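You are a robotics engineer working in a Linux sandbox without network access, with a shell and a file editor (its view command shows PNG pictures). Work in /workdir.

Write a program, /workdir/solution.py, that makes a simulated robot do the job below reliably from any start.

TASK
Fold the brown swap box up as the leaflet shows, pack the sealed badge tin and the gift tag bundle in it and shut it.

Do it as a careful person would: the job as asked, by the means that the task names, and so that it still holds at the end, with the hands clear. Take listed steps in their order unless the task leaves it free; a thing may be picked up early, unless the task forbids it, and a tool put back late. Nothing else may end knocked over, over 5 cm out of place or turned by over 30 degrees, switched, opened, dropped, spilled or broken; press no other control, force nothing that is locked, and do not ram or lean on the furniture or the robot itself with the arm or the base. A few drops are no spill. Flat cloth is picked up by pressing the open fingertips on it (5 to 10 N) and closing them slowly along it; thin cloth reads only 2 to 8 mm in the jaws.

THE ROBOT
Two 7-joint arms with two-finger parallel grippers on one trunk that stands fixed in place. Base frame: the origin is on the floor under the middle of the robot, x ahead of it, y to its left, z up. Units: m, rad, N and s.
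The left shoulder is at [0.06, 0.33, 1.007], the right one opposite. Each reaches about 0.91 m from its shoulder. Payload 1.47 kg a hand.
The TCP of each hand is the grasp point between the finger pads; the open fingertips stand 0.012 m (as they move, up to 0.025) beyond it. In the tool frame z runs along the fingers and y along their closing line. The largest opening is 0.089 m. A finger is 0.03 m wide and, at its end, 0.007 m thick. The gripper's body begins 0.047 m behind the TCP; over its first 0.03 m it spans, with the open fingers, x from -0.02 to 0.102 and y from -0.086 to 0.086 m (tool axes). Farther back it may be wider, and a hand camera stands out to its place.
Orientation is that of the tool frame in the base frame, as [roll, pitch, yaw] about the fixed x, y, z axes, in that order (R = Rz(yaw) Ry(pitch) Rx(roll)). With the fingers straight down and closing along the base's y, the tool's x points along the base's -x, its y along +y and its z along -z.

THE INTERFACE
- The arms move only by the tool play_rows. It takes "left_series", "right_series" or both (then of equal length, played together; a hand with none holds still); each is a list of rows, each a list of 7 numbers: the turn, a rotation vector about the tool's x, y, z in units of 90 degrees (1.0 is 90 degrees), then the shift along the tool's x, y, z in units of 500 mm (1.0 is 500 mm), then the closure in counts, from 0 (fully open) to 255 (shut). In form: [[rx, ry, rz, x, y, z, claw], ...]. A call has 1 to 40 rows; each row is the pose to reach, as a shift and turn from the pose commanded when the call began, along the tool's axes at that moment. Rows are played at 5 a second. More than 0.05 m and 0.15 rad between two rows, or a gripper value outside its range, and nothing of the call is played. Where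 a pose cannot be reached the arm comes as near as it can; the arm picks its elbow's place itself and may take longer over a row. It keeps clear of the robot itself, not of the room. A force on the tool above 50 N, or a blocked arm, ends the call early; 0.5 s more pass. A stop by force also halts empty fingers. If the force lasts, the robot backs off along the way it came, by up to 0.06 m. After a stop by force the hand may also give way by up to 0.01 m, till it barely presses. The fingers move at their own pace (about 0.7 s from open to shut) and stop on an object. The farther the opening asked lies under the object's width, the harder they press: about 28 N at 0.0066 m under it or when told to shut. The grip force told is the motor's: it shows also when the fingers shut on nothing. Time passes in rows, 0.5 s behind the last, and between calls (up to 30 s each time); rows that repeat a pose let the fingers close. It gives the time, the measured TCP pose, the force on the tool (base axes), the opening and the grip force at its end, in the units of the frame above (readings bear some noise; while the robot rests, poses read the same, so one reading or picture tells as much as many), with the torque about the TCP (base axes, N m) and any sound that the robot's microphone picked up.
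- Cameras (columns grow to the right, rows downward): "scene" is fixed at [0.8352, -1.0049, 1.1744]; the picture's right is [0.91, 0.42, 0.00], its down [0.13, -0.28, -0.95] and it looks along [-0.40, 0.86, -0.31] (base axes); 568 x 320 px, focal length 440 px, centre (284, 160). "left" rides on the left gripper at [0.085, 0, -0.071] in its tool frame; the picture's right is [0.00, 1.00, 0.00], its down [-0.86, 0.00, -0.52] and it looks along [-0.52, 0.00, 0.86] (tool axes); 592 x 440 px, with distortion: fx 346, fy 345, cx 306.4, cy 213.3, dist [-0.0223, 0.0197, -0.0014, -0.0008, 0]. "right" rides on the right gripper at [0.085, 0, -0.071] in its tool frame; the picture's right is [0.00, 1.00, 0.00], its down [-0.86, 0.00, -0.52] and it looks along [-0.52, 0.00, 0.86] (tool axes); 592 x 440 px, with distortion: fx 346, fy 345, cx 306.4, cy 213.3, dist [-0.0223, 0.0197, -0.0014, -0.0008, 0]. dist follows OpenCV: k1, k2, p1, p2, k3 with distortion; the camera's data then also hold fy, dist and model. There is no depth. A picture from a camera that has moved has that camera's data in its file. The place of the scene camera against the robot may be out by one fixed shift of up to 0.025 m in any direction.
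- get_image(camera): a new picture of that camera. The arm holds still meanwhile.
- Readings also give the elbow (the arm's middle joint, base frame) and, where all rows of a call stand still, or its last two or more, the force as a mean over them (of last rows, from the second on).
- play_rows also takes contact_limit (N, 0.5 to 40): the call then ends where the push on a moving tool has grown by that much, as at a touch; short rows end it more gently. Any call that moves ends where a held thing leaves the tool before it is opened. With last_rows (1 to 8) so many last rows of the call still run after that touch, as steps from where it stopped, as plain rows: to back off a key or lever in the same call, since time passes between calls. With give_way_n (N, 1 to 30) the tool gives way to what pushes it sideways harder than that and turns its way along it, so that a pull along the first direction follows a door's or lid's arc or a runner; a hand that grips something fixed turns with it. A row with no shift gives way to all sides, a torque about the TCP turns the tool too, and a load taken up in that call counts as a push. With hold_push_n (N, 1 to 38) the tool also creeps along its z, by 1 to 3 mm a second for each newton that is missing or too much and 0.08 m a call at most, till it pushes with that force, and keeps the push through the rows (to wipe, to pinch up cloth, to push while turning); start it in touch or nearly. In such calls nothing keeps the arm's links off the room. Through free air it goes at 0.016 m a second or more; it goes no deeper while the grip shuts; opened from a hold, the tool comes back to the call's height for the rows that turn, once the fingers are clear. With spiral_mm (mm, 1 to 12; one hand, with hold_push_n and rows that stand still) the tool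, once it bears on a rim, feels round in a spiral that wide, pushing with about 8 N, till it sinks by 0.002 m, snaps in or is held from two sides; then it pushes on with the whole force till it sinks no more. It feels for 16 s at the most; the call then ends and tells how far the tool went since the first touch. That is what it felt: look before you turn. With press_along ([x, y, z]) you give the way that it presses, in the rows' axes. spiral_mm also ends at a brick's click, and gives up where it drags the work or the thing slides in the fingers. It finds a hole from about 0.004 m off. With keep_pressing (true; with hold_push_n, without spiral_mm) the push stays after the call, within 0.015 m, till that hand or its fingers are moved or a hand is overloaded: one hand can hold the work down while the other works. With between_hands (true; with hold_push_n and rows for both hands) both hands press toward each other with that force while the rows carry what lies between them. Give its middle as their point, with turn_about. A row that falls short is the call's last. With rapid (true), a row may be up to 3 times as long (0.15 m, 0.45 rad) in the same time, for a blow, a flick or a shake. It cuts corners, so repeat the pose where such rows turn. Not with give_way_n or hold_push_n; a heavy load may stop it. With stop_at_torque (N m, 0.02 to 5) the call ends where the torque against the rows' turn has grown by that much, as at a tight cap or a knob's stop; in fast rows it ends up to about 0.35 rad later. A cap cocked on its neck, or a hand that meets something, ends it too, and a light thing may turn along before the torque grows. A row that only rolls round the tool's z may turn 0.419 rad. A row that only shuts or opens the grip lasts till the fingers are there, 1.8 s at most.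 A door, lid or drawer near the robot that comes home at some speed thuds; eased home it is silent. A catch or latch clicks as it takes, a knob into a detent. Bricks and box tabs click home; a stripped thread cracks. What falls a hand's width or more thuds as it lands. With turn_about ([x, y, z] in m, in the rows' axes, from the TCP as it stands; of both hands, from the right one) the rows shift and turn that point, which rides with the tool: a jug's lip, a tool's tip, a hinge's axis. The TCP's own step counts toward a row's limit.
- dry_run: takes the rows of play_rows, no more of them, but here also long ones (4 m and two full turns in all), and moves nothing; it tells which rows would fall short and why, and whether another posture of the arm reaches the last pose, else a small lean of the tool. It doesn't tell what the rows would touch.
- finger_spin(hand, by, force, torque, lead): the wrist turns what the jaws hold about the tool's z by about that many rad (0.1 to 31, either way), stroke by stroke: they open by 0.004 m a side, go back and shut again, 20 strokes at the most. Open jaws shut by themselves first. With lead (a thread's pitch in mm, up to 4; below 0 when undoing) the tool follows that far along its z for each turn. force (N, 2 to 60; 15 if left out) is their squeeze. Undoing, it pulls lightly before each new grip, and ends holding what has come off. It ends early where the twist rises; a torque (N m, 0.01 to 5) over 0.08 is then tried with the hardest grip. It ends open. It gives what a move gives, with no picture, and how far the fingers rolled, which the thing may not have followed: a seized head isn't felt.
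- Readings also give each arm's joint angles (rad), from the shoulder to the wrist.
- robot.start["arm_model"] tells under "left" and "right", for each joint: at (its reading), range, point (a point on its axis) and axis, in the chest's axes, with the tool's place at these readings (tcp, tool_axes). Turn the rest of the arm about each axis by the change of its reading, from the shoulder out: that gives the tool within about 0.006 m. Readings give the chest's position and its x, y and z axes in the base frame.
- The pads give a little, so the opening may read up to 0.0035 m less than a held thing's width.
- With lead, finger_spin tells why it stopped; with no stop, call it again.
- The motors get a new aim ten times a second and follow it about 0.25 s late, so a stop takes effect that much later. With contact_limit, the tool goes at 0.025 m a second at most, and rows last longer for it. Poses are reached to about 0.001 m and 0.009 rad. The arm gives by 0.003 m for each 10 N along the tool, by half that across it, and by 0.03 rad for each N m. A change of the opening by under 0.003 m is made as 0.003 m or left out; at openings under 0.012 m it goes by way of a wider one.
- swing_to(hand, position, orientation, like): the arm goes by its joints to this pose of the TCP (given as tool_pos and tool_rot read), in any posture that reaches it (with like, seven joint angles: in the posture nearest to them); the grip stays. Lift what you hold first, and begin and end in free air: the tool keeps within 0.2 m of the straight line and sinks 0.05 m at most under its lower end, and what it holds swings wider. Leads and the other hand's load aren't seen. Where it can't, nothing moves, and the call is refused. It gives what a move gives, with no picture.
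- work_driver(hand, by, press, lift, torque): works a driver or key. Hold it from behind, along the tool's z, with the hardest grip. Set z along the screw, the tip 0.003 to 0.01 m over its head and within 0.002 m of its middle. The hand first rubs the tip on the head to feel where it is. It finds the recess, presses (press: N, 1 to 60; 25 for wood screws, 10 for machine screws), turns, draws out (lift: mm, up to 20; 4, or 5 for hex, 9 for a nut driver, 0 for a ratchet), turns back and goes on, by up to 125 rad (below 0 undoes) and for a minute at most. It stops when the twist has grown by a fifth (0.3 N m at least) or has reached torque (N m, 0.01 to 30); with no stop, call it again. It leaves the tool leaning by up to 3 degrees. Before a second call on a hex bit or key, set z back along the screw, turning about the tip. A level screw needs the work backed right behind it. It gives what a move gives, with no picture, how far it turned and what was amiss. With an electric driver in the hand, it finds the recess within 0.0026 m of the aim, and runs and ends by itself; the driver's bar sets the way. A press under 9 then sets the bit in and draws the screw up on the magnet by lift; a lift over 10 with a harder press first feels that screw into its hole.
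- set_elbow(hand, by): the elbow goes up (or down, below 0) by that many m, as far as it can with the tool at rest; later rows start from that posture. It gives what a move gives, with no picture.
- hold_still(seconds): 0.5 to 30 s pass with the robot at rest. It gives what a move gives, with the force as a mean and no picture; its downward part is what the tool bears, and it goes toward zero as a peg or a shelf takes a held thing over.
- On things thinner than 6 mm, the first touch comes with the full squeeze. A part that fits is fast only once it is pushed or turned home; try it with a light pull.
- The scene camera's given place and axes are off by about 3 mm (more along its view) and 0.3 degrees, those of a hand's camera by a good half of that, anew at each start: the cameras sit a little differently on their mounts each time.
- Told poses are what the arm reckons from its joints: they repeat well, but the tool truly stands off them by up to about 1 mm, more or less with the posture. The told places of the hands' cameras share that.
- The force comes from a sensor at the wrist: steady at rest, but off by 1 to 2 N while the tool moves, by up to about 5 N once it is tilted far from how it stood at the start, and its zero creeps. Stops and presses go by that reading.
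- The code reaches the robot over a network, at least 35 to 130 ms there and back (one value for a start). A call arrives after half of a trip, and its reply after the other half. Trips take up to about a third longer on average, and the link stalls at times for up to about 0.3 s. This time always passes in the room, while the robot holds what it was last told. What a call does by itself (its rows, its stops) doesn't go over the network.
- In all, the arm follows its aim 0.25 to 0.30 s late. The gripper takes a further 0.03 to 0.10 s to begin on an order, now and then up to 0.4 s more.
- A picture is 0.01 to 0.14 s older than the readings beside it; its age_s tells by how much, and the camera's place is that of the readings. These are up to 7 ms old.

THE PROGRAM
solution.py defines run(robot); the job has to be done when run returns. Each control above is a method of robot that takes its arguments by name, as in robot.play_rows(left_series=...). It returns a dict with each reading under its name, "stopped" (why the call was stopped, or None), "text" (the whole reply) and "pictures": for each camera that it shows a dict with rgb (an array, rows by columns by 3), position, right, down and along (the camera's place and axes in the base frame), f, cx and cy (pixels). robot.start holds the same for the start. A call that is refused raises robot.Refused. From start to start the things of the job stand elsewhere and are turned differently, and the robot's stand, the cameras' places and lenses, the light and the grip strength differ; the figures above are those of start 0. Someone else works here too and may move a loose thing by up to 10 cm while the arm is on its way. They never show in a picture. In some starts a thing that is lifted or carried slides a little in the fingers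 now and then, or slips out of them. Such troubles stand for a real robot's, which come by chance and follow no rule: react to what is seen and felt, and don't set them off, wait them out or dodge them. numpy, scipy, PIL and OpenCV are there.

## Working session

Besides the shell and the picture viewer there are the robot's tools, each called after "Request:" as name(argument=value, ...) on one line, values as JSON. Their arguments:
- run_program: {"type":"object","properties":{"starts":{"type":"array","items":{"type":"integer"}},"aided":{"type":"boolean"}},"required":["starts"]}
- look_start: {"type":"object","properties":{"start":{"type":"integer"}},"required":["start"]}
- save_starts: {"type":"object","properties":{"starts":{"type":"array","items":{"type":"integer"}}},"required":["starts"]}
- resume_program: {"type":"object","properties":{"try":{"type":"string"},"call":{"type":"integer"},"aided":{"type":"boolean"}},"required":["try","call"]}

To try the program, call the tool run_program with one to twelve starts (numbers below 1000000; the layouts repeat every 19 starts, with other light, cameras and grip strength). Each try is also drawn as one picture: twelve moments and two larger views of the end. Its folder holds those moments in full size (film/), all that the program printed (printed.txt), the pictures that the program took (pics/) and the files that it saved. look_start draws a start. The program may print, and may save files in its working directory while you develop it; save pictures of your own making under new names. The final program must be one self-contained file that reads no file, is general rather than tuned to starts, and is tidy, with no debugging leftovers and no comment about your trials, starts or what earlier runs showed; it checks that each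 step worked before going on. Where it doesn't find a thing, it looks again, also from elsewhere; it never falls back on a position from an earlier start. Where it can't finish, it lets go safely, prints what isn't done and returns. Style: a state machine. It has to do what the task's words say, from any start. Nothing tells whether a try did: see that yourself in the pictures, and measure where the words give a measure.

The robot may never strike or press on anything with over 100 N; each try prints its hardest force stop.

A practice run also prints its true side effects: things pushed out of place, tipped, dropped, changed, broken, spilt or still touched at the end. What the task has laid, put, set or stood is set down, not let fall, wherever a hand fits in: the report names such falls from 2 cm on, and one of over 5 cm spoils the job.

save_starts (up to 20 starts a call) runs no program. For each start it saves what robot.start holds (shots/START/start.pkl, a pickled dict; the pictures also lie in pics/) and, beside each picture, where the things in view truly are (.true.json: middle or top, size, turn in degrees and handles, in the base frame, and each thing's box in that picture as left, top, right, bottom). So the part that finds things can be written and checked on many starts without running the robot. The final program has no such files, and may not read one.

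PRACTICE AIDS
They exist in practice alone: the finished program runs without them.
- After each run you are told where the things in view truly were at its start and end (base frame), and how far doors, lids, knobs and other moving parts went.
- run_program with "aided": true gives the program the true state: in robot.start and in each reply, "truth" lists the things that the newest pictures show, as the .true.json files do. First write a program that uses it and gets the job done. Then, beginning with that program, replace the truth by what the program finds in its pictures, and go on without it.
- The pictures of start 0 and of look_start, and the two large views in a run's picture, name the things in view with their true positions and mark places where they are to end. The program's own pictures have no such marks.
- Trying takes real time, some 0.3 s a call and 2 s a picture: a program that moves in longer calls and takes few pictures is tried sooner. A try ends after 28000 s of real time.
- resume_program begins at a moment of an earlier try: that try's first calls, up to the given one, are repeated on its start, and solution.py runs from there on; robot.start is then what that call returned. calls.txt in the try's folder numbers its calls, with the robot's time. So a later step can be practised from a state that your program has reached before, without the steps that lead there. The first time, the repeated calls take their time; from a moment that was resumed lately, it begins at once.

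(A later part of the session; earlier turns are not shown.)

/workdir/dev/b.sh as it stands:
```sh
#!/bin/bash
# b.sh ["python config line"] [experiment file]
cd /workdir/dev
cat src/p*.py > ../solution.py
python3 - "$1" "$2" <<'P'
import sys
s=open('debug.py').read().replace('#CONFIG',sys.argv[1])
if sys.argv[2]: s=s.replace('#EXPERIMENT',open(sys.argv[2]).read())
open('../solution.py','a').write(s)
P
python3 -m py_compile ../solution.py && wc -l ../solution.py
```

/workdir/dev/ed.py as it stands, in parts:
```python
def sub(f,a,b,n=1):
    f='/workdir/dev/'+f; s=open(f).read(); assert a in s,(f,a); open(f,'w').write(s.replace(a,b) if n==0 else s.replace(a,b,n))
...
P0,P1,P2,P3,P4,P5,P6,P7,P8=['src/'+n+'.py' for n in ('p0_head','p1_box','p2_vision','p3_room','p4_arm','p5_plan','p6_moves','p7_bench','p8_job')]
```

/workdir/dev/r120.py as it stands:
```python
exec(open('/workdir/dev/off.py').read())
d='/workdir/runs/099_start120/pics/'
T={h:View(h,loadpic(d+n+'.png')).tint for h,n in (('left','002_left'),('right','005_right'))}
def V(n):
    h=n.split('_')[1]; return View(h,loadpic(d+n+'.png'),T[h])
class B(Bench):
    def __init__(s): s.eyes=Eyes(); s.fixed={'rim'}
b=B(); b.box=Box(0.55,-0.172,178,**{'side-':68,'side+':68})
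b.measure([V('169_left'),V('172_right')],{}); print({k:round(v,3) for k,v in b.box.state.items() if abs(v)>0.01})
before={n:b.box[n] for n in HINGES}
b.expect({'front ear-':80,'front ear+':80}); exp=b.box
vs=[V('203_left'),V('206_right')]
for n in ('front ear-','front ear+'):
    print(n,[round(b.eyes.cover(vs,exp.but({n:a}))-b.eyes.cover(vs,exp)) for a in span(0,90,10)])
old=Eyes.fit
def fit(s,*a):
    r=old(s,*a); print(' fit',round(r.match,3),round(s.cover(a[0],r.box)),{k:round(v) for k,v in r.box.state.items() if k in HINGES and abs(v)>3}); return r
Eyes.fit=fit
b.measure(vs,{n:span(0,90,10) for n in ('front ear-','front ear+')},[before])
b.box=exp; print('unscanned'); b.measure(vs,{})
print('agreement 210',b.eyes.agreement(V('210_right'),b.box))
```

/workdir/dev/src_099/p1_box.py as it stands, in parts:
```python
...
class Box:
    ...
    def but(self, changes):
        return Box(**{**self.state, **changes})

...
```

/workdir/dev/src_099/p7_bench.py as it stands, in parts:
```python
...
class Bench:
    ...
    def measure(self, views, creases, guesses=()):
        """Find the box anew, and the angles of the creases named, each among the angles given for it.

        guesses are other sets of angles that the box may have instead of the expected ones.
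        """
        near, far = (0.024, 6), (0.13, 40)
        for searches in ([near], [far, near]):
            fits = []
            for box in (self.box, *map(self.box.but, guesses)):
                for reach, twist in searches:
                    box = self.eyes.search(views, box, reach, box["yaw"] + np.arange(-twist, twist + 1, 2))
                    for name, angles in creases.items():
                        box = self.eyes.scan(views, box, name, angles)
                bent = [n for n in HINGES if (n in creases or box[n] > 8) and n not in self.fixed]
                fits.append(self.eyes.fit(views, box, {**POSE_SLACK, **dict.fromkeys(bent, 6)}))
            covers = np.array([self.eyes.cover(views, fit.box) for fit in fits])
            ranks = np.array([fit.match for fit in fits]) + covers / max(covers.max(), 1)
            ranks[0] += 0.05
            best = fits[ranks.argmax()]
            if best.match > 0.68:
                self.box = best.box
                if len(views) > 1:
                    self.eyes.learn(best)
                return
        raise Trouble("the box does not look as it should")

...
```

```bash
cd /workdir/dev; cat ed.py; python3 - <<'P'
exec(open('ed.py').read())
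sub(P7,'''        near, far = (0.024, 6), (0.13, 40)
        for searches in ([near], [far, near]):
            fits = []
            for box in (self.box, *map(self.box.but, guesses)):
''','''        near, far = (0.024, 6), (0.13, 40)
        starts = [(self.box.but(angles), creases) for angles in ({}, *guesses)] + [(self.box, {})] * bool(creases)
        for searches in ([near], [far, near]):
            fits = []
            for box, unknown in starts:
''')
sub(P7,'''                    for name, angles in creases.items():
                        box = self.eyes.scan''','''                    for name, angles in unknown.items():
                        box = self.eyes.scan''')
P
python3 r120.py | tail -8; ./b.sh ""
```

```text
def sub(f,a,b,n=1):
    f='/workdir/dev/'+f; s=open(f).read(); assert a in s,(f,a); open(f,'w').write(s.replace(a,b) if n==0 else s.replace(a,b,n))
def cut(f,a,b,new):
    f='/workdir/dev/'+f; s=open(f).read(); i=s.index(a); j=s.index(b,i+1) if b else len(s); open(f,'w').write(s[:i]+new+s[j:])
P0,P1,P2,P3,P4,P5,P6,P7,P8=['src/'+n+'.py' for n in ('p0_head','p1_box','p2_vision','p3_room','p4_arm','p5_plan','p6_moves','p7_bench','p8_job')]
front ear- [75, 81, 82, 73, 72, 48, 27, 13, 0, -25]
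front ear+ [-73, -18, -10, -8, -4, -3, -2, -1, 0, 0]
 fit 0.788 29783 {'side-': 68, 'front ear-': 41, 'side+': 72, 'front ear+': 80}
 fit 0.718 29669 {'side-': 68, 'side+': 77, 'front ear+': 10}
 fit 0.89 29703 {'side-': 68, 'front ear-': 81, 'side+': 72, 'front ear+': 80}
unscanned
 fit 0.909 29689 {'side-': 68, 'front ear-': 81, 'side+': 72, 'front ear+': 80}
agreement 210 0.5939722484706819
2545 ../solution.py
```

Request:
run_program(starts=[120,78], aided=true)

```text
start 120: the program ran to its end; ended at 1740 s after 773 calls; force stops 0; side effects: none; picture: runs/100_start120/film.png
truly, at the start (base frame, m): brown swap box middle [0.553, -0.165, 0.737], turned -148.0 degrees; sealed badge tin middle [0.821, -0.133, 0.743], turned -95.0 degrees; brown swap box inside top [0.554, -0.166, 0.738], turned -148.0 degrees; gift tag bundle middle [0.563, 0.135, 0.743], turned 98.0 degrees; brown swap box right back ear middle [0.521, -0.299, 0.737], turned to 0.0 degrees (shut 90.0, open 0.0); brown swap box right side middle [0.47, -0.216, 0.737], turned to -0.0 degrees (shut 90.0, open 0.0); brown swap box right lid wing middle [0.581, -0.376, 0.737], turned to 0.0 degrees (shut 90.0, open 0.0); brown swap box back wall middle [0.605, -0.248, 0.737], turned to 0.0 degrees (shut 90.0, open 0.0); brown swap box right front ear middle [0.417, -0.131, 0.737], turned to -0.0 degrees (shut 90.0, open 0.0); brown swap box lid middle [0.654, -0.327, 0.737], turned to 0.0 degrees (shut 90.0, open 0.0); tape measure case middle [0.354, -0.099, 0.771], turned -30.0 degrees; brown swap box front wall middle [0.501, -0.081, 0.737], turned to -0.2 degrees (shut 90.0, open 0.0); brown swap box inner wall middle [0.475, -0.039, 0.737], turned to 0.0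 degrees (shut 90.0, open 0.0); brown swap box wall top middle [0.488, -0.06, 0.737], turned to -0.0 degrees (shut 90.0, open 0.0); brown swap box left back ear middle [0.688, -0.196, 0.737], turned to 0.0 degrees (shut 90.0, open 0.0); brown swap box left front ear middle [0.584, -0.028, 0.737], turned to -0.0 degrees (shut 90.0, open 0.0)
truly, at the end (base frame, m): brown swap box inside top [0.607, -0.115, 0.738], turned 160.0 degrees
truly, parts that move: brown swap box right back ear turns from 90 (shut) to 0 (open) degrees: 0 at the start, -12.7 to 104.1 on the way, 89.4 at the end; brown swap box right side turns from 90 (shut) to 0 (open) degrees: -0 at the start, -0 to 141.2 on the way, 89.4 at the end; brown swap box right lid wing turns from 90 (shut) to 0 (open) degrees: 0 at the start, 0 to 167.5 on the way, 91.6 at the end; brown swap box back wall turns from 90 (shut) to 0 (open) degrees: 0 at the start, -1.2 to 90.6 on the way, 88.3 at the end; brown swap box right front ear turns from 90 (shut) to 0 (open) degrees: -0 at the start, -12.7 to 90.9 on the way, 89.5 at the end; brown swap box lid turns from 90 (shut) to 0 (open) degrees: 0 at the start, -0.4 to 93.8 on the way, 93.8 at the end; brown swap box front wall turns from 90 (shut) to 0 (open) degrees: -0.2 at the start, -0.2 to 90.7 on the way, 89.3 at the end; brown swap box inner wall turns from 90 (shut) to 0 (open) degrees: 0 at the start, 0 to 126.8 on the way, 94.7 at the end
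The try to fold the back ears in did not hold.
Trying to roll the inner wall in: the box does not look as it should
Trying to shut the lid: the box does not look as it should
Trying to shut the lid: the box does not look as it should
Trying to shut the lid: the box does not look as it should
Trying to shut the lid: the box does not look as it should
Trying to shut the lid: the box does not look as it should
Trying to shut the lid: the box does not look as it should
Trying to shut the lid: the box does not look as it should
Trying to shut the lid: the box does not look as it should
Not done: shut the lid.

start 78: the program ran to its end; ended at 1274 s after 586 calls; force stops 0; side effects: none; picture: runs/100_start78/film.png
truly, at the start (base frame, m): brown swap box middle [0.6, 0.011, 0.736], turned -30.0 degrees; sealed badge tin middle [0.878, -0.064, 0.743], turned 90.0 degrees; brown swap box inside top [0.601, 0.012, 0.738], turned -30.0 degrees; gift tag bundle middle [0.476, 0.162, 0.743], turned -24.0 degrees; brown swap box inner wall middle [0.526, -0.117, 0.736], turned to 0.0 degrees (shut 90.0, open 0.0); brown swap box wall top middle [0.538, -0.096, 0.736], turned to 0.0 degrees (shut 90.0, open 0.0); brown swap box front wall middle [0.551, -0.074, 0.736], turned to -0.0 degrees (shut 90.0, open 0.0); tape measure case middle [0.389, 0.007, 0.771], turned -30.0 degrees; brown swap box left back ear middle [0.564, 0.144, 0.736], turned to 0.0 degrees (shut 90.0, open 0.0); brown swap box left front ear middle [0.465, -0.027, 0.736], turned to -0.0 degrees (shut 90.0, open 0.0); brown swap box right front ear middle [0.635, -0.125, 0.736], turned to -0.0 degrees (shut 90.0, open 0.0); brown swap box left side middle [0.515, 0.06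, 0.736], turned to 0.0 degrees (shut 90.0, open 0.0); brown swap box left lid wing middle [0.62, 0.223, 0.736], turned to 0.0 degrees (shut 90.0, open 0.0); brown swap box back wall middle [0.649, 0.096, 0.736], turned to -0.0 degrees (shut 90.0, open 0.0); brown swap box right side middle [0.685, -0.038, 0.736], turned to 0.0 degrees (shut 90.0, open 0.0); brown swap box lid middle [0.695, 0.177, 0.736], turned to 0.0 degrees (shut 90.0, open 0.0)
truly, at the end (base frame, m): brown swap box middle [0.56, 0.089, 0.736], turned 13.0 degrees; sealed badge tin middle [0.926, -0.026, 0.743], turned 90.0 degrees; brown swap box inside top [0.56, 0.091, 0.738], turned 13.0 degrees; gift tag bundle middle [0.531, 0.084, 0.746], turned 13.0 degrees; brown swap box lid flap middle [0.509, 0.313, 0.862], turned to 48.0 degrees (shut 90.0, open 0.0); brown swap box left lid wing middle [0.455, 0.232, 0.818], turned to 93.7 degrees (shut 90.0, open 0.0)
truly, parts that move: brown swap box inner wall turns from 90 (shut) to 0 (open) degrees: 0 at the start, 0 to 134.2 on the way, 94.7 at the end; brown swap box wall top turns from 90 (shut) to 0 (open) degrees: 0 at the start, -0.8 to 85.9 on the way, 84.3 at the end; brown swap box front wall turns from 90 (shut) to 0 (open) degrees: -0 at the start, -0.1 to 90.7 on the way, 89.3 at the end; brown swap box left back ear turns from 90 (shut) to 0 (open) degrees: 0 at the start, -17.9 to 93.7 on the way, 87.6 at the end; brown swap box left front ear turns from 90 (shut) to 0 (open) degrees: -0 at the start, -18 to 90.9 on the way, 89.5 at the end; brown swap box right front ear turns from 90 (shut) to 0 (open) degrees: -0 at the start, -7.9 to 90.9 on the way, 89.5 at the end; brown swap box left side turns from 90 (shut) to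 0 (open) degrees: 0 at the start, 0 to 142.9 on the way, 89 at the end; brown swap box left lid wing turns from 90 (shut) to 0 (open) degrees: 0 at the start, 0 to 172 on the way, 93.7 at the end
Trying to pack the tin: the tin cannot be reached
Trying to pack the tin: the tin cannot be reached
Trying to pack the tin: the tin cannot be reached
Trying to pack the tin: the tin cannot be reached
Trying to pack the tin: the tin cannot be reached
Trying to pack the tin: the tin cannot be reached
Trying to pack the tin: the tin cannot be reached
Trying to pack the tin: the tin cannot be reached
Not done: pack the tin; shut the lid.
```

```bash
cd /workdir/dev; grep -v "^\[[0-9]*\]     [lr] " ../runs/100_start120/log.txt | cut -c1-170 | grep -v "press\|pinch\|edge\|via\|click" | sed -n 1,125p
```

```text
[15] survey m=0.94 (0.552,-0.164,212) [ 0.8 -1.2]
[15]   drag (0.552,-0.164,212) -> (0.540,-0.170,180)
[38]   see l7+r8 m=0.88 err(1.6,-1.4,-0.3)
[38]   drag (0.541,-0.170,188) -> (0.525,-0.155,180)
[61]   see l9+r10 m=0.88 err(1.7,-1.1,-0.1)
[61] == fold the left side up  t=150
[71]   see r12 m=0.94 err(1.9,-0.3,-0.2)
[87]   see r13 m=0.90 err(1.6,-0.1,-0.0)
[104]   see l14+r15 m=0.89 err(1.8,-0.9,-0.0) S- 73/71
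[104]   slide (0.529,-0.162,180) -> (0.540,-0.170,180)
[121]   see r17+l18 m=0.86 err(1.7,-0.6,-0.3)
[121]   slide (0.538,-0.170,180) -> (0.630,-0.125,166)
[139]   see r20+l21 m=0.90 err(1.9,-0.3,-0.3)
[139] == fold the right side up  t=314
[148]   see l23 m=0.89 err(2.2,-0.2,-0.2)
[166]   see l24 m=0.88 err(2.8,0.2,-0.1)
[184]   see l25+r26 m=0.83 err(2.5,-0.0,0.0) S+ 71/72
[184]   slide (0.633,-0.127,163) -> (0.585,-0.110,194)
[203]   see l28+r29 m=0.84 err(1.9,-0.9,-0.2)
[203] == fold the front ears in  t=450
[211]   see l31 m=0.83 err(1.6,-1.1,-0.0)
[234]   see l32+r33 m=0.88 err(2.5,-0.9,0.1) FE- 83/81 FE+ 83/83
[234] == fold the back ears in  t=515
[244]   see r35 m=0.93 err(2.5,-1.6,0.1)
[267]   see l36+r37 m=0.83 err(2.1,-1.3,0.0) BE- 0/77 BE+ 80/81
The try to fold the back ears in did not hold.
[267] == fold the back ears in  t=584
[277]   see r39 m=0.86 err(2.1,-1.7,-0.2) BE- 0/77
[294]   see l40+r41 m=0.87 err(2.3,-1.3,0.0) BE- 79/80 BE+ 80/81
[294]   transfer tags left tilt 0 cost 7.7 [0.562 0.133] 98 -> [0.61 0.15] 120 (0s)  | 
[299]     sight ([1.0, 2.0], 0, 1)
[301]     sight ([0.0, -0.0], 0, 0)
[305]     sight ([1.0, 1.0], 0, 2)
[310]     done tin err(-6,-0) tilt 0
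[317]   see l45+r46 m=0.90 err(2.3,-1.2,0.0)
[317] == raise the front wall  t=681 tin err(-6,-0) tilt 0
[325]   see l48 m=0.92 err(2.0,-1.0,0.1)
[342]   see l49 m=0.81 err(2.0,-0.6,0.3)
[361]   see l50+r51 m=0.87 err(1.5,-1.7,-0.2) FW 40/40 IW 24/26
[361] == roll the inner wall in  t=765
[368]   see l53 m=0.80 err(1.7,-1.0,-0.3)
[379]   see l54 m=-0.67 err(3.2,-2.5,-0.0) S+ 92/79 BE+ 90/103 FW 51/50 WT 24/16
Trying to roll the inner wall in: the box does not look as it should
[379] == recover S+=79 FE+=83 BE+=103 off(3,-2,-0)
[388]   see l55+r56 m=0.80 err(1.7,-1.5,-0.1) BE- 91/80 BE+ 89/82 WT 24/16 IW 24/32
[388] == roll the inner wall in  t=828
[395]   see l58 m=0.73 err(1.9,-2.0,-0.0) WT 24/16
[406]   see l59 m=0.87 err(1.1,-1.3,-0.2) FW 52/52
[411]    !! stopped in row 26 (left hand): the held thing left the tool; the commanded pose is now the measured one
[413]    !! stopped in row 4 (left hand): the held thing left the tool; the commanded pose is now the measured one
[433]   see l60+r61 m=0.79 err(2.0,-1.7,-0.2) FW 97/89
[449]   see l63+r64 m=0.79 err(2.3,-1.3,-0.2)
[449]   slide (0.587,-0.111,195) -> (0.600,-0.110,159)
[468]   see l66+r67 m=0.86 err(2.5,-0.3,0.0)
[468] == raise the back wall  t=1003 tin err(-7,0) tilt 0
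[473]    agreement 0.74
[476]    !! stopped in row 1 (left hand): the held thing left the tool; the commanded pose is now the measured one
[480]   see r69 m=0.85 err(3.8,0.6,0.3)
[512]   see l70+r71 m=0.91 err(1.1,-0.1,-0.3) BW 33/34 LID 1/-0
[512] == fold the left wing  t=1089 tin err(-5,2) tilt 0
[523]   see r73 m=1.00 err(2.8,0.1,0.2)
[535]   see r74 m=1.00 err(2.6,0.0,0.3)
[555]   see l75+r76 m=0.86 err(0.7,-0.2,-0.7) W- 95/95
[555] == fold the right wing  t=1183 tin err(-5,0) tilt 0
[566]   see r78 m=1.00 err(3.0,-0.1,0.5)
[578]   see r79 m=0.99 err(3.0,0.1,0.3)
[597]   see l80+r81 m=0.90 err(1.2,-0.1,0.3) W+ 91/92
[597] == fold the flap  t=1275
[607]   see r83 m=0.97 err(1.9,0.1,0.5)
[626]   see l84+r85 m=0.85 err(0.7,-0.5,0.2) LID 1/0 FL 47/48
[626] == pack the tags  t=1338
[626]   transfer tags left tilt 0 cost 0.2 [0.609 0.149] 119 -> [ 0.578 -0.104] 160 (0s)  | 
[632]     sight ([1.0, 1.0], 0, 1)
[634]     sight ([0.0, -0.0], 0, 0)
[638]     sight ([0.0, 3.0], 0, 4)
[639]    agreement 0.71
[643]     done
[650]   see l89+r90 m=0.84 err(0.3,-1.2,0.1)
[650] == pack the tin  t=1385
[650]   transfer tin right tilt 30 cost 7.2 [ 0.817 -0.133] 268 -> [0.46  0.075] 270 (2s)  | 
[654]     sight ([1.0, 0.0], 0, 3)
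[656]     sight ([0.0, 0.0], 0, 2)
[660]     sight ([2.0, -2.0], 0, 6)
[665]     done tin err(-4,-1) tilt 0
[672]   see r94+l95 m=0.91 err(0.5,-1.3,0.1)
[672] == pack the tin  t=1425 tin err(-4,-1) tilt 0
[672]   transfer tin right tilt 0 cost 0.0 [0.46  0.075] 435 -> [ 0.634 -0.126] 430 (1s)  | 
[677]     sight ([5.0, 3.0], 0, 1)
[679]     sight ([1.0, -1.0], 0, 0)
[683]     sight ([2.0, 0.0], 0, 8)
[688]     done
[695]   see r99+l100 m=0.85 err(0.6,-1.2,0.2)
[695] == shut the lid  t=1471
[705]    agreement 0.92
[710]   see r103 m=0.94 err(0.6,-1.3,0.5)
[734]   see l104+r105 m=-0.72 err(1.2,-0.0,0.5) BW 88/88 LID 92/94 FL 84/86
Trying to shut the lid: the box does not look as it should
[734] == recover 
[739]   see r106+l107 m=-0.80 err(1.2,-0.0,0.5) BW 88/88 LID 92/94 FL 84/86
Trying to shut the lid: the box does not look as it should
[739] == recover 
[744]   see l108+r109 m=-0.77 err(1.2,-0.0,0.5) BW 88/88 LID 92/94 FL 84/86
Trying to shut the lid: the box does not look as it should
[744] == recover 
[749]   see r110+l111 m=-0.75 err(1.2,-0.0,0.5) BW 88/88 LID 92/94 FL 84/86
Trying to shut the lid: the box does not look as it should
[749] == recover 
[755]   see l112+r113 m=-0.75 err(1.2,-0.0,0.5) BW 88/88 LID 92/94 FL 84/86
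Trying to shut the lid: the box does not look as it should
[755] == recover 
[760]   see r114+l115 m=-0.72 err(1.2,-0.0,0.5) BW 88/88 LID 92/94 FL 84/86
Trying to shut the lid: the box does not look as it should
[760] == recover 
[765]   see l116+r117 m=-0.75 err(1.2,-0.0,0.5) BW 88/88 LID 92/94 FL 84/86
Trying to shut the lid: the box does not look as it should
[765] == recover 
[770]   see r118+l119 m=-0.73 err(1.2,-0.0,0.5) BW 88/88 LID 92/94 FL 84/86
Trying to shut the lid: the box does not look as it should
[770] == recover 
[770] == finish 
Not done: shut the lid.
[771] final S-=89 S+=89 FE-=90 FE+=90 BE-=89 BE+=89 FW=89 WT=84 IW=95 BW=88 LID=94 W-=95 W+=92 FL=86 t=1740
```

```bash
cd /workdir/dev; grep -n "tin\|transfer\|survey\|slide\|drag" ../runs/100_start78/log.txt | cut -c1-200 | head -40; sed -n 288,488p src/p8_job.py; sed -n 405,456p src/p6_moves.py
```

```text
1:[14] survey m=0.99 (0.600,0.011,330) [ 0.1 -0.2] tin err(-3,-3) tilt 0
2:[14]   drag (0.600,0.011,330) -> (0.615,-0.005,-14)
4:[36] == fold the left side up  t=86 tin err(-3,-3) tilt 0
11:[79]   transfer tags right tilt 0 cost 7.8 [0.477 0.161] 336 -> [ 0.685 -0.3  ] 330 (0s)  | 
17:[101]   slide (0.617,-0.004,337) -> (0.555,0.055,7)
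51:[266]   slide (0.558,0.056,368) -> (0.540,0.145,0)
55:[284] == roll the inner wall in  t=621 tin err(4,-5) tilt 0
77:[334] == press the tabs home  t=725 tin err(3,-5) tilt 0
81:[348]   slide (0.538,0.142,361) -> (0.555,0.085,14)
84:[365] == raise the back wall  t=800 tin err(4,-5) tilt 0
92:[406] == fold the left wing  t=882 tin err(1,-4) tilt 0
118:[488] == fold the flap  t=1065 tin err(3,-4) tilt 0
127:[516] == pack the tags  t=1124 tin err(2,-4) tilt 0
128:[516]   transfer tags right tilt 0 cost 0.2 [ 0.686 -0.302] 150 -> [0.531 0.082] 553 (0s)  | 
133:[532]     done tin err(2,-4) tilt 0
135:[539] == pack the tin  t=1168
136:[539]   transfer tin right tilt 45 cost 11.9 [ 0.879 -0.067] 270 -> [ 0.61  -0.125] 240 (2s) 0r:down{reach: 5} | 
140:[547]   transfer tin right tilt 58 cost 2038.2 [ 0.927 -0.026] 285 -> [ 0.61 -0.15] 240 (3s) 0r:down{reach: 1461, wrist: 5, room: 41} | 
141:Trying to pack the tin: the tin cannot be reached
144:[555] == pack the tin  t=1202
145:[555]   transfer tin right tilt 58 cost 2038.2 [ 0.927 -0.026] 285 -> [ 0.61 -0.15] 240 (2s) 0r:down{reach: 1461, wrist: 5, room: 41} | 
146:Trying to pack the tin: the tin cannot be reached
149:[560] == pack the tin  t=1212
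150:[560]   transfer tin right tilt 58 cost 2038.2 [ 0.927 -0.026] 285 -> [ 0.61 -0.15] 240 (2s) 0r:down{reach: 1461, wrist: 5, room: 41} | 
151:Trying to pack the tin: the tin cannot be reached
154:[565] == pack the tin  t=1223
155:[565]   transfer tin right tilt 58 cost 2038.2 [ 0.927 -0.026] 285 -> [ 0.61 -0.15] 240 (2s) 0r:down{reach: 1461, wrist: 5, room: 41} | 
156:Trying to pack the tin: the tin cannot be reached
159:[570] == pack the tin  t=1234
160:[570]   transfer tin right tilt 58 cost 2038.2 [ 0.927 -0.026] 285 -> [ 0.61 -0.15] 240 (3s) 0r:down{reach: 1461, wrist: 5, room: 41} | 
161:Trying to pack the tin: the tin cannot be reached
164:[575] == pack the tin  t=1246
165:[575]   transfer tin right tilt 58 cost 2038.2 [ 0.927 -0.026] 285 -> [ 0.61 -0.15] 240 (2s) 0r:down{reach: 1461, wrist: 5, room: 41} | 
166:Trying to pack the tin: the tin cannot be reached
169:[580] == pack the tin  t=1257
170:[580]   transfer tin right tilt 58 cost 2038.2 [ 0.927 -0.026] 285 -> [ 0.61 -0.15] 240 (2s) 0r:down{reach: 1461, wrist: 5, room: 41} | 
171:Trying to pack the tin: the tin cannot be reached
174:[585] == pack the tin  t=1268
175:[585]   transfer tin right tilt 58 cost 2038.2 [ 0.927 -0.026] 285 -> [ 0.61 -0.15] 240 (2s) 0r:down{reach: 1461, wrist: 5, room: 41} | 
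176:Trying to pack the tin: the tin cannot be reached

    def is_packed(self, kind):
        """Whether a thing lies in the box, out of the way of the lid's wings and flap and of the other thing."""
        thing = self.things.get(kind)
        inside = thing and (np.abs(self.box.to_box(thing.balls[:, :3])[:, :2]) + thing.balls[:, 3:] * 1000
                            < (71, 64)).all()
        if inside and kind == "tags" and "tin" not in self.packed:
            self.slot_side = np.sign(self.box.to_box(thing.origin)[0])
            inside = thing.gap(slots("tin", self.box, self.slot_side)[0].origin[None]) > 0.022
        (self.packed.add if inside else self.packed.discard)(kind)
        return inside

    def missing(self, kind):
        return kind not in self.things or self.things[kind].misfit == np.inf

    def locate(self, kind):
        """Where a thing lies. One that is missing is looked for round its last place, then all over the table."""
        last = [self.things[kind].origin] if kind in self.things else []
        for point, hand in itertools.product([*last, self.box.origin, *LOOKOUTS], HANDS):
            if self.missing(kind) and point[1] * np.sign(SHOULDER[hand][1]) > -0.15:
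                self.spot_things([self.picture(hand, point, distance=430, tilt=25)], [kind])
        if self.missing(kind):
            raise Trouble(f"the {kind} cannot be seen")
        return self.things[kind]

    def around(self, kind):
        return np.vstack([box_balls(self.box)] + [t.balls for k, t in self.things.items() if k != kind])

    def best_transfer(self, kind, goals, penalties, tilts):
        """The cheapest grasp that suits the thing, one of its goals and the route between them."""
        thing, planner = self.locate(kind), self.planner
        starts = [thing._replace(yaw=thing.yaw + a) for a in range(0, 360, 180 if kind == "tags" else 15)]
        twists = np.abs(wrap(np.subtract.outer([s.yaw for s in starts], [g.yaw for g in goals])))
        options = []
        for hand, tilt in itertools.product(HANDS, tilts):
            grasp = grasp_way(hand, kind, tilt)
            pick = planner.cost(grasp, *frames(starts), self.around(kind))
            put = planner.cost(grasp, *frames(goals)) + penalties - grasp.bias
            costs = pick[:, None] + put + twists / 180
            options += [Transfer(costs[i, j], grasp, starts[i], goals[j])
                        for i, j in zip(*np.unravel_index(np.argsort(costs, None)[:3], costs.shape))]
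        best = None
        for option in sorted(options, key=lambda option: option.cost)[:15]:
            if best is None or option.cost < best.cost:
                strain, _ = planner.choose(carry_ways(*option[1:], self.box, planner.room), BASE)
                option = option._replace(cost=option.cost + max(0, strain - 5) / 2)
                best = min(best or option, option, key=lambda option: option.cost)
        return best

    def way_aside(self, kind, keep_clear, hands=HANDS):
        """A transfer to bare table, away from these points but handy for these hands."""
        thing, room = self.locate(kind), self.planner.room
        spots = np.mgrid[0.26:0.76:0.025, -0.6:0.6:0.025, TABLE_Z:TABLE_Z + 0.001:1].reshape(3, -1).T
        spots = spots[(room.on_table(spots) > 0.07) & (room.clearance(spots + 0.02 * Z) > 0.075)]
        taken = np.vstack([keep_clear] + [t.balls[:, :3] for k, t in self.things.items() if k != kind])
        gap = spatial.KDTree(taken[:, :2]).query(spots[:, :2])[0]
        reach = np.min([norm((spots - SHOULDER[hand])[:, :2]) for hand in hands], 0)
        penalty = (excess(-gap, -0.14, 0.025) + excess(-gap, -0.08, 0.005) + excess(reach, 0.58, 0.03)
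                   + 8 * norm(spots - thing.origin) + 4 * norm(spots - self.box.origin))
        best = np.argsort(penalty)[:40]
        if not len(best):
            raise Trouble("there is no bare place on the table")
        yaws = np.arange(0, 360, 30)
        goals = [Thing(kind, spots[i], yaw) for i in best for yaw in yaws]
        return self.best_transfer(kind, goals, np.repeat(penalty[best], len(yaws)), (0, -15, 15, 30, 45, 58))

    def way_in(self, kind, goals):
        """A transfer straight into the box if one grasp allows it, or else to a handier place."""
        direct = self.best_transfer(kind, goals, 0, (0, -12, 12))
        if direct.cost < 13 * max(1, self.moves - 2):
            return direct
        ease = {hand: self.planner.cost(grasp_way(hand, kind, 0), *frames(goals)).min() for hand in HANDS}
        return self.way_aside(kind, self.box.cloud()[::9], [h for h in HANDS if ease[h] < min(ease.values()) + 5])

    def nudge(self, thing, goal):
        twist = wrap(2 * (goal.yaw - thing.yaw)) / 2 if thing.kind == "tags" else 0
        plan = nudge_plan(self.hands, self.box.to_box(thing.origin), self.box.to_box(goal.origin), twist)
        hold, way = self.choose(plan, self.box, limit=200)
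        self.hold(hold, 14)
        self.approach(way, "over")
        self.follow(way, "down", 3, contact_limit=3)
        self.rig.push(way.hand, 6, -Z, self.leg(way, "slide"), step=2, spin=3)
        self.things[thing.kind] = goal
        self.let_up(way.hand)
        self.park(way.hand)
        self.let_up(hold.hand)

    def pack(self, kind):
        x, y, _ = self.box.to_box(self.locate(kind).origin)
        inside = max(abs(x), abs(y)) < HALF
        if not self.packed:
            self.slot_side = 1 if x > (0 if inside else self.box.to_box(self.locate("tin").origin)[0]) else -1
        goals = slots(kind, self.box, self.slot_side)
        self.moves += 1
        if inside:
            self.nudge(self.things[kind], goals[0])
        else:
            self.transfer(partial(self.way_in, kind, goals))

    def sight(self, view, thing, floor_z):
        """The thing as a picture shows it, turned as near as can be to how it was thought to lie."""
        seen = spot_thing(self.eyes, [view], thing.kind, floor_z)
        twist = seen and (wrap(2 * (seen.yaw - thing.yaw)) / 2 if thing.kind == "tags" else 0)
        return seen and seen._replace(yaw=thing.yaw + twist)

    def transfer(self, choose):
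        """Look at a thing from close by and carry it, choosing anew if it does not lie as was thought."""
        missed = None
        for _ in range(4):
            cost, grasp, thing, goal = choose()
            if cost > 80:
                raise Trouble(f"the {thing.kind} cannot be reached")
            over = in_base(thing, grasp.legs["over"][0])
            self.fly(grasp.hand, over)
            self.rig.go(grasp.hand, over)
            seen = self.sight(self.rig.view(grasp.hand), thing, thing.origin[2])
            if not seen and not (missed and norm(missed.origin - thing.origin) < 0.01):
                self.things[thing.kind] = missed = thing._replace(misfit=np.inf)
                continue
            self.things[thing.kind] = seen = surer(thing, seen or thing)
            if norm(seen.origin - thing.origin) < 0.02 and abs(seen.yaw - thing.yaw) < 15:
                route = self.choose(carry_ways(grasp, seen, goal, self.box, self.planner.room), BASE, limit=160)
                if self.reach_for(grasp, seen):
                    self.take(grasp, seen)
                    return self.carry(route, seen, goal)
        raise Trouble(f"the {thing.kind} cannot be made out")

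    def reach_for(self, way, thing):
        """Come down to just above a thing. Returns False if it is then seen to have been moved."""
        if self.rig.go(way.hand, *(in_base(thing, pose) for pose in way.legs["down"][:-1]), step=5, contact_limit=5):
            self.planner.room.swell(0.012)
            raise Trouble(f"the hand touched something on its way down to the {thing.kind}")
        seen = self.sight(self.rig.view(way.hand), thing, thing.origin[2])
        moved = seen and seen.misfit < DOUBTFUL and (norm(seen.origin - thing.origin) > 0.009
                                                     or abs(seen.yaw - thing.yaw) > 15)
        if moved:
            self.things[thing.kind] = seen
        return not moved

    def take(self, way, thing):
        rig, hand, width = self.rig, way.hand, KINDS[thing.kind].width
        low = in_base(thing, way.legs["down"][-1])
        if rig.go(hand, low, step=5, contact_limit=6) and rig.aim[hand].p[2] > low.p[2] + 0.002:
            raise Trouble(f"the fingers landed on something beside the {thing.kind}")
        if abs(rig.grip(hand, width - 7) - (width - 1.5)) > 3.5:
            raise Trouble(f"the fingers missed the {thing.kind}")
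        self.carrying = hand

    def holds(self, hand):
        return self.rig.pose(hand).width > self.rig.aim[hand].width + 2

    def carry(self, route, thing, goal):
        """Carry a thing to its goal. If that fails, bring it back, or note where it slipped out."""
        rig, hand = self.rig, route.hand
        path = [pose._replace(width=rig.aim[hand].width) for pose in route.legs["carry"]]
        try:
            rig.go(hand, *path, step=20, spin=6, carrying=True)
            self.lower(hand, goal, route.heights[-1])
        except Trouble:
            here = rig.aim[hand]
            self.things[thing.kind] = thing._replace(origin=np.r_[here.p[:2], TABLE_Z], misfit=np.inf)
            if self.holds(hand):
                last = np.argmin([norm((pose.p - here.p)[:2]) + 0.02 * np.abs(pose.R - here.R).sum() for pose in path])
                rig.go(hand, here._replace(p=np.r_[here.p[:2], path[last].p[2]]), *path[last::-1],
                       step=20, spin=6, carrying=True)
                self.things[thing.kind] = thing
            raise
        self.things[thing.kind] = goal
        self.set_down(hand)

    def lower(self, hand, goal, height):
        """See how the thing sits in the fingers, bring it true over its goal and nearly down to it."""
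        rig = self.rig
        view = rig.view(hand)
        held = self.sight(view, goal, height)
        if not self.holds(hand):
            raise Trouble(f"the {goal.kind} slipped out")
        if held and held.misfit < DOUBTFUL + 3 and norm((held.origin - goal.origin)[:2]) < 0.04:
            p, R, width = rig.aim[hand]
            twist = turn(Z, goal.yaw - held.yaw)
            rig.go(hand, Pose(goal.origin * [1, 1, 0] + held.origin * Z + twist @ (p - held.origin), twist @ R, width),
                   carrying=True)
        low = shifted(rig.aim[hand], (goal.origin[2] + 0.012 - height) * 1000 * Z)
        if not self.is_in_place(view) or rig.go(hand, low, step=5, carrying=True, contact_limit=5):
            raise Trouble(f"the place for the {goal.kind} is not as it was")

    def set_down(self, hand):
        """Lower what the hand carries until it rests, then let go."""
        rig, self.carrying = self.rig, None
        if self.holds(hand):
            rig.go(hand, rig.aim[hand]._replace(p=np.r_[rig.aim[hand].p[:2], TABLE_Z + 0.008]), step=3, contact_limit=4)
            rig.grip(hand, rig.pose(hand).width + 14)
        self.let_up(hand)


def frames(things):
    return np.array([t.origin for t in things]), turn(Z, [t.yaw for t in things])


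def run(robot):
    Job(robot).run()
SLOTS = {"tags": (28, 0, 0), "tin": (-31, 2, 90)}


def grasp_way(hand, kind, tilt):
    """Take a thing across its width, in its own frame. The hand leans so that both pads stay level."""
    tip = Y * 8 * sind(tilt) + Z * (5 + 15 * abs(sind(tilt)))
    pose = hand_at(tip, lean(-Y, tilt), X, Y, KINDS[kind].width)
    wide = pose._replace(width=OPEN - 4)
    return Way(hand, {"over": [shifted(wide, 75 * Z)], "down": [shifted(wide, up * Z) for up in (50, 22, 0)]},
               abs(tilt) / 15, grasp=pose, tilt=tilt)


def slots(kind, box, s):
    x, y, yaw = SLOTS[kind]
    return [Thing(kind, box.to_base([s * x, y, THICK]), box["yaw"] + yaw + half) for half in (0, 180)]


def nudge_plan(hands, start, goal, twist):
    """Slide a thing along the box's floor under the shut fingers, while the other hand steadies the box."""
    def way(camera):
        def at(t, up):
            ahead = turn(Z, twist * t) @ camera
            return hand_at(start + (goal - start) * t + up * Z, -Z, np.cross(Z, ahead), ahead)

        return Way(hands[BACK], {"over": [at(0, 60), at(0, 42)], "down": [at(0, 10)],
                                 "slide": [at(t, 17) for t in (0, 0, 0.5, 1, 1)]})

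    return held(rim_hold_plan(hands[FRONT], (0, -55, 55)), [way(camera) for camera in (X, -X, Y, -Y)])


def box_balls(box):
    cloud = box.surface()
    cloud = cloud[cloud[:, 2] > TABLE_Z + 0.008]
    return np.c_[cloud, np.zeros(len(cloud))]


def carry_ways(way, start, goal, box, room):
    """Paths from one place to another that keep the thing level and just clear of what it passes."""
    cloud, ways = box.cloud(), []
    t = np.linspace(0, 1, 13)[:, None]
    middle, aside = (start.origin + goal.origin) / 2, np.cross(Z, unit(goal.origin - start.origin))
    twist = wrap(goal.yaw - start.yaw)
    for bulge, spin in itertools.product(np.arange(-0.6, 0.61, 0.1), (twist, twist - 360 * np.sign(twist))):
        path = (1 - t) ** 2 * start.origin + 2 * t * (1 - t) * (middle + aside * bulge) + t ** 2 * goal.origin
        under = np.where(norm((path[:, None] - cloud)[..., :2]) < 0.08, cloud[:, 2], 0).max(1)
        path[:, 2] = ndimage.maximum_filter1d(np.maximum(under + 0.012, TABLE_Z + 0.028), 3)
        poses = [in_base(Thing(start.kind, p, start.yaw + spin * k), way.grasp) for p, k in zip(path, t[:, 0])]
        bias = ((path[:, 2].max() - TABLE_Z) / 0.04 + abs(bulge) / 0.15 + abs(spin) / 180
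                + excess(-room.clearance(path[2:-2]).min(), -0.06, 0.008)
                + excess(-room.on_table(path).min(), -0.02, 0.01))
        ways.append(Way(way.hand, {"carry": poses}, bias, heights=path[:, 2]))
    return ways
```

```bash
cd /workdir/dev; sed -n 1,133p src/p4_arm.py; sed -n 168,252p src/p4_arm.py; sed -n 1,116p src/p5_plan.py
```

```text
# ---------------------------------------------------------------- the arms

Pose = namedtuple("Pose", "p R width")
SHOULDER = {"left": np.array([0.06, 0.33, 1.007]), "right": np.array([0.06, -0.33, 1.007])}
UPPER_ARM, FOREARM, WRIST_OFFSET, HAND_LENGTH = 0.2977, 0.3512, 0.076, 0.247
OPEN = 88.7


def other(hand):
    return HANDS[hand == "left"]


def tip_length(width):
    """How far the fingertips stand beyond the TCP, in m."""
    return np.sqrt(0.055 ** 2 - (0.035465 - (OPEN - width) / 2000) ** 2) - 0.030039


def lean(toward, angle):
    """The direction of the fingers when the wrist leans that way from upright."""
    return -Z * cosd(angle) - toward * sind(angle)


def hand_at(tip, fingers, closing, camera, width=0.0, pad=0):
    """The pose with the fingertips' middle at tip, or one pad's tip (-1 or 1 along closing)."""
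    z = unit(fingers)
    y = unit(across(closing, z))
    R = np.column_stack([np.cross(y, z), y, z])
    p = (np.asarray(tip) - y * pad * width / 2) / 1000 - z * tip_length(width)
    return Pose(p, R if R[:, 0] @ camera >= 0 else R * [-1, -1, 1], width)


def camera_at(eye, target, down):
    """The pose from which the hand's camera shows target clear of the fingers."""
    sight = unit(target - eye)
    down = unit(across(down, sight))
    R = np.column_stack([np.cross(down, sight), down, sight]) @ turn(X, -9)
    R = R @ np.array([[0, 1, 0], [-0.8552, 0, -0.5182], [-0.5182, 0, 0.8552]])
    return Pose(eye / 1000 - R @ [0.085, 0, -0.071], R, OPEN)


def shifted(pose, by):
    return pose._replace(p=pose.p + np.asarray(by) / 1000)


def backed(pose, by):
    return shifted(pose, -by * pose.R[:, 2])


def in_base(frame, pose):
    return Pose(frame.origin + frame.axes @ pose.p, frame.axes @ pose.R, pose.width)


def aloft(hand, ahead, reach, height, camera, width):
    """An easy, upright pose high up, this far ahead of the shoulder."""
    tip = across(SHOULDER[hand], Z) + ahead * reach + Z * height
    return hand_at(tip * 1000, -Z, np.cross(Z, camera), camera, width)


def halfway(hand, a, b):
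    """A pose between two others, on an arc about the shoulder."""
    spokes = across(np.array([a.p, b.p]) - SHOULDER[hand], Z)
    ahead = unit(unit(spokes).sum(0))
    return aloft(hand, ahead, np.clip(norm(spokes).mean(), 0.35, 0.5), max(a.p[2], b.p[2], 1.02), ahead, a.width)


def drawn_in(hand, pose):
    """Poses near the shoulder from which the arm reaches straight out to this one."""
    ahead = unit(across(pose.p - SHOULDER[hand], Z))
    return [aloft(hand, ahead, 0.33, 1.04, camera, pose.width) for camera in (pose.R[:, 0], ahead)]


def posture(hand, p, R):
    """Elbow-up joint angles (degrees) for many poses, with the wrist's and the elbow's places."""
    z = R[..., 2]
    root = p - HAND_LENGTH * z - SHOULDER[hand]
    forearm = unit(root - 0.25 * Z)
    for _ in range(4):
        out = unit(across(forearm, z))
        wrist = root - WRIST_OFFSET * out
        ahead = unit(wrist * [1, 1, 0])
        span = norm(wrist)
        pitch = np.degrees(np.arctan2(norm(wrist[..., :2]), wrist[..., 2]))
        upper, lower = (np.degrees(np.arccos(np.clip((a * a + span ** 2 - b * b) / (2 * a * span), -1, 1)))
                        for a, b in ((UPPER_ARM, FOREARM), (FOREARM, UPPER_ARM)))
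        slope = (pitch + lower + 12.75)[..., None]
        forearm = ahead * sind(slope) + Z * cosd(slope)

    def angle(a, b, about):
        return np.degrees(np.arctan2(dot(np.cross(a, b), about), dot(a, b)))

    bend = unit(np.cross(forearm, z))
    joints = np.stack([angle(ahead, X, Z), pitch - upper - 10.16, 0 * span, upper + lower + 22.91,
                       angle(bend, np.cross(Z, ahead), forearm), angle(forearm, z, bend),
                       angle(R[..., 0], out, z)], -1)
    joints[..., ::2] *= np.sign(SHOULDER[hand][1])
    rise = (pitch - upper)[..., None]
    elbow = UPPER_ARM * (ahead * sind(rise) + Z * cosd(rise))
    return joints, wrist + SHOULDER[hand], elbow + SHOULDER[hand]


BALL_RADII = np.array([14, 14, 16, 16, 18, 18, 28, 28, 24, 20, 27, 40, 40, 44, 48, 60, 50, 52, 55, 65, 60, 65]) / 1000
FINGER_BALLS = 6


def balls(hand, p, R, width):
    """Centres of the balls that stand for fingers, camera, gripper and arm, with the arm's joint angles."""
    joints, wrist, elbow = posture(hand, p, R)
    local = []
    for w in width:
        tip = tip_length(w) * 1000
        pairs = [(w / 2 + 6, tip - 10), (w / 2 + 8, tip - 35), (36 + 0.37 * w, tip - 66), (26, -70)]
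        local.append([(0, s * y, z) for y, z in pairs for s in (-1, 1)]
                     + [(92, 0, -83), (55, 0, -110), (-32, 0, -100), (0, -18, -115), (0, 18, -115), (0, 0, -165),
                        (0, 0, -225)])
    gripper = p[..., None, :] + np.array(local) / 1000 @ np.swapaxes(R, -1, -2)
    arm = [*np.linspace(wrist, elbow, 5), (elbow + SHOULDER[hand]) / 2, 0 * elbow + SHOULDER[hand]]
    return np.concatenate([gripper, np.stack(arm, -2)], -2), joints, wrist


def arm_balls(hand, poses):
    """The balls of one arm at each of these poses, as x, y, z and radius."""
    centres = balls(hand, *(np.array(values) for values in zip(*poses)))[0]
    return np.concatenate([centres, np.broadcast_to(BALL_RADII[:, None], (*centres.shape[:2], 1))], -1)


def arms_gap(a, b):
    """The least distance between two arms, given the centres of their balls."""
    squares = dot(a, a)[..., None] + dot(b, b)[..., None, :] - 2 * a @ np.swapaxes(b, -1, -2)
    return (np.sqrt(np.abs(squares)) - BALL_RADII - BALL_RADII[:, None]).min((-1, -2))


    def sweep(self, hand, a, b):
        """The poses that a hand passes as the arm's joints turn evenly from one pose to another."""
        model = self.robot.start["arm_model"][hand]
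        turns = np.linspace(*(posture(hand, pose.p, pose.R)[0] for pose in (a, b)), 20) - np.degrees(model["at"])
        p, R = np.array(model["tcp"]), np.transpose(model["tool_axes"])
        for point, axis, angles in zip(model["point"][::-1], model["axis"][::-1], turns.T[::-1]):
            spin = turn(unit(axis), angles)
            p, R = point + dot(spin, (p - point)[..., None, :]), spin @ R
        return [Pose(*place, a.width) for place in zip(p + self.robot.start["chest position"], R)]

    def swing(self, hand, pose):
        self.reply = self.call("swing_to", hand=hand, position=pose.p.tolist(),
                               orientation=Rotation.from_matrix(pose.R).as_euler("xyz").tolist(),
                               like=np.radians(posture(hand, pose.p, pose.R)[0]).tolist())
        self.sync(hand)
        if self.reply["stopped"]:
            raise Trouble(self.reply["stopped"])

    def rows(self, paths, step, spin):
        """Paths of equal length cut into rows of at most step mm and spin degrees."""
        rows, last = [], {hand: self.aim[hand] for hand in paths}
        for poses in zip(*paths.values()):
            goal = dict(zip(paths, poses))
            twist = {h: rotvec(last[h].R.T @ goal[h].R) for h in paths}
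            size = max(max(norm(goal[h].p - last[h].p) * 1000 / step, np.degrees(norm(twist[h])) / spin) for h in paths)
            count = max(1, int(np.ceil(size - 1e-6)))
            for t in np.arange(1, count + 1) / count:
                rows.append({h: Pose(a.p + (goal[h].p - a.p) * t, a.R @ Rotation.from_rotvec(twist[h] * t).as_matrix(),
                                     a.width + (goal[h].width - a.width) * t) for h, a in last.items()})
            last = goal
        return rows

    def series(self, hand, rows):
        p, R, _ = self.aim[hand]
        return [[*(rotvec(R.T @ row[hand].R) / (np.pi / 2)).tolist(), *((row[hand].p - p) @ R / 0.5).tolist(),
                 float(np.clip(255 * (1 - row[hand].width / OPEN), 0, 255))] for row in rows]

    def play(self, paths, step=30, spin=7.5, carrying=False, along=None, **options):
        """Play paths, by hand. Returns True if a touch that was asked for ended them."""
        rows, slips = self.rows(paths, step, spin), 0
        while rows:
            if along is not None:
                options["press_along"] = (along @ self.aim[next(iter(paths))].R).tolist()
            self.reply = self.call("play_rows", **{h + "_series": self.series(h, rows[:40]) for h in paths}, **options)
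            stopped = self.reply["stopped"] or ""
            short = [line for line in self.reply["text"].splitlines() if "out of reach" in line]
            row = re.search(r"in row (\d+)", stopped)
            done = min(int(row[1]) if row else 40, 40, len(rows))
            self.aim.update(rows[done - 1])
            if stopped or short:
                for hand in paths:
                    self.sync(hand)
            if "as much as was asked" in stopped and not short:
                return True
            if "left the tool" in stopped and not carrying and slips < 4:
                slips += 1
                rows = self.rows({h: [r[h] for r in rows[done - 1:]] for h in paths}, step * 1.01, spin * 1.01)
            elif stopped:
                raise Trouble(stopped)
            elif short and max(map(float, re.findall(r"short by ([\d.]+) m", short[0])), default=1) > 0.003:
                raise OutOfReach(short[0])
            else:
                rows = rows[done:]
        return False

    def go(self, hand, *poses, **options):
        return self.play({hand: poses}, **options)

    def grip(self, hand, width, **options):
        self.go(hand, self.aim[hand]._replace(width=width), **options)
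        return self.pose(hand).width

    def push(self, hand, force, along, poses, **options):
        """Follow poses while pushing with a steady force."""
        self.go(hand, *poses, hold_push_n=force, along=along, **options)
        self.sync(hand)

    def press(self, hand, force, rows=8, along=-Z, **options):
        self.push(hand, force, along, [self.aim[hand]] * rows, **options)

    def unload(self, hand, by):
        """Back off from a push; only in free air does the hand stand where it was told."""
        self.sync(hand)
        self.go(hand, shifted(self.aim[hand], by))
        self.sync(hand)


# ---------------------------------------------------------------- choosing how and where to work

PLACE = ("x", "y", "yaw")
MOVE_COST = 4
ARMS_APART = 0.035
BASE = Box(z=0.0)


def spread(points, count):
    """The indices, in order, of the last point and of those that lie farthest apart."""
    chosen = {len(points) - 1}
    distance = norm(points - points[-1])
    while len(chosen) < count and distance.max() > 0.004:
        chosen.add(distance.argmax())
        distance = np.minimum(distance, norm(points - points[distance.argmax()]))
    return sorted(chosen)


class Way:
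    """One way for one hand to do a piece of work, as named legs of poses.

    A plan is a Way, a list of plans of which one is to be chosen, or a tuple of plans that are all needed.
    """

    partner = None

    def __init__(self, hand, legs, bias=0.0, **facts):
        self.hand, self.legs, self.bias = hand, legs, bias
        self.__dict__.update(facts)
        poses = [pose for leg in legs.values() for pose in leg]
        p, R, width = (np.array(values) for values in zip(*poses))
        keys = spread(np.c_[p, p - HAND_LENGTH * R[..., 2], 0.1 * R[..., 0]], 14)
        self.p, self.R, self.width = p[keys], R[keys], width[keys]

    def balls(self, origins, axes, keys=slice(None)):
        return balls(self.hand, origins[:, None] + self.p[keys] @ np.swapaxes(axes, 1, 2), axes[:, None] @ self.R[keys],
                     self.width[keys])


def beside(partner, plan):
    """The plan, done while the other hand stays at the end of its way."""
    if not isinstance(plan, Way):
        return type(plan)(beside(partner, part) for part in plan)
    way = copy.copy(plan)
    way.partner = partner
    return way


def held(holds, *work):
    return [(hold, *beside(hold, work)) for hold in holds]


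def low_points(plan, frame):
    """Where a chosen plan brings any part of an arm near the table."""
    if not isinstance(plan, Way):
        return np.vstack([low_points(part, frame) for part in plan])
    centres = plan.balls(frame.origin[None], frame.axes[None])[0]
    return centres[centres[..., 2] - BALL_RADII < TABLE_Z + 0.045]


def excess(value, limit, scale):
    return (np.maximum(value - limit, 0) / scale) ** 2


def crowding(things, points):
    return sum(excess(-thing.gap(points), -0.03, 0.01) for thing in things)


def in_batches(rate, origins, axes, size=200):
    """Rate many frames a few at a time, to spare memory."""
    return np.concatenate([rate(origins[i:i + size], axes[i:i + size]) for i in range(0, len(origins), size)])


class Planner:
    """Rates plans by how hard they are on the arm and how near they come to anything. Below 5 is at ease."""

    def __init__(self, room):
        self.room = room

    def strains(self, way, origins, axes, obstacles):
        """What speaks against a way in each of many frames. obstacles are balls, as rows of x, y, z, radius."""
        centres, joints, wrist = way.balls(origins, axes)
        span = norm(wrist - SHOULDER[way.hand])
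        rolls = np.abs(np.unwrap(joints[..., 4::2], period=360, axis=1))
        terms = {"reach": excess(span, 0.62, 0.01) + excess(span, 0.643, 0.001) + excess(joints[..., 3], 165, 5),
                 "wrist": excess(-joints[..., 5], -22, 7) + excess(joints[..., 5], 160, 7),
                 "roll": excess(rolls, 155, 7) + excess(rolls, 172, 2),
                 "table": excess(BALL_RADII + TABLE_Z - centres[..., 2], -0.008, 0.004)[..., FINGER_BALLS:],
                 "trunk": excess(BALL_RADII + 0.2 - centres[..., 0], 0, 0.01) * (centres[..., 2] < 0.9)}
        if way.partner:
            gap = arms_gap(centres, way.partner.balls(origins, axes, slice(-1, None))[0])
            terms["arms"] = excess(-gap, -ARMS_APART, 0.005)
        if self.room:
            terms["room"] = excess(np.minimum(BALL_RADII - self.room.clearance(centres), 0.03), -0.015, 0.007)
        if len(obstacles):
            gap = (norm(centres[..., None, :] - obstacles[:, :3]) - obstacles[:, 3]).min(-1) - BALL_RADII
            terms["obstacles"] = excess(-gap, -0.01, 0.005)
        return {name: term.reshape(len(origins), -1).max(1) for name, term in terms.items()}

    def cost(self, plan, origins, axes, obstacles=()):
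        if isinstance(plan, Way):
            return plan.bias + in_batches(lambda *at: sum(self.strains(plan, *at, obstacles).values()), origins, axes)
        costs = [self.cost(part, origins, axes, obstacles) for part in plan]
        return np.min(costs, 0) if isinstance(plan, list) else np.sum(costs, 0)

    def choose(self, plan, frame, obstacles=()):
        """The cost of a plan in one frame, and the plan with its choices made."""
        if isinstance(plan, Way):
            return self.cost(plan, frame.origin[None], frame.axes[None], obstacles)[0], plan
        parts = [self.choose(part, frame, obstacles) for part in plan]
        if isinstance(plan, list):
            return min(parts, key=lambda part: part[0])
        return sum(part[0] for part in parts), tuple(part[1] for part in parts)
```

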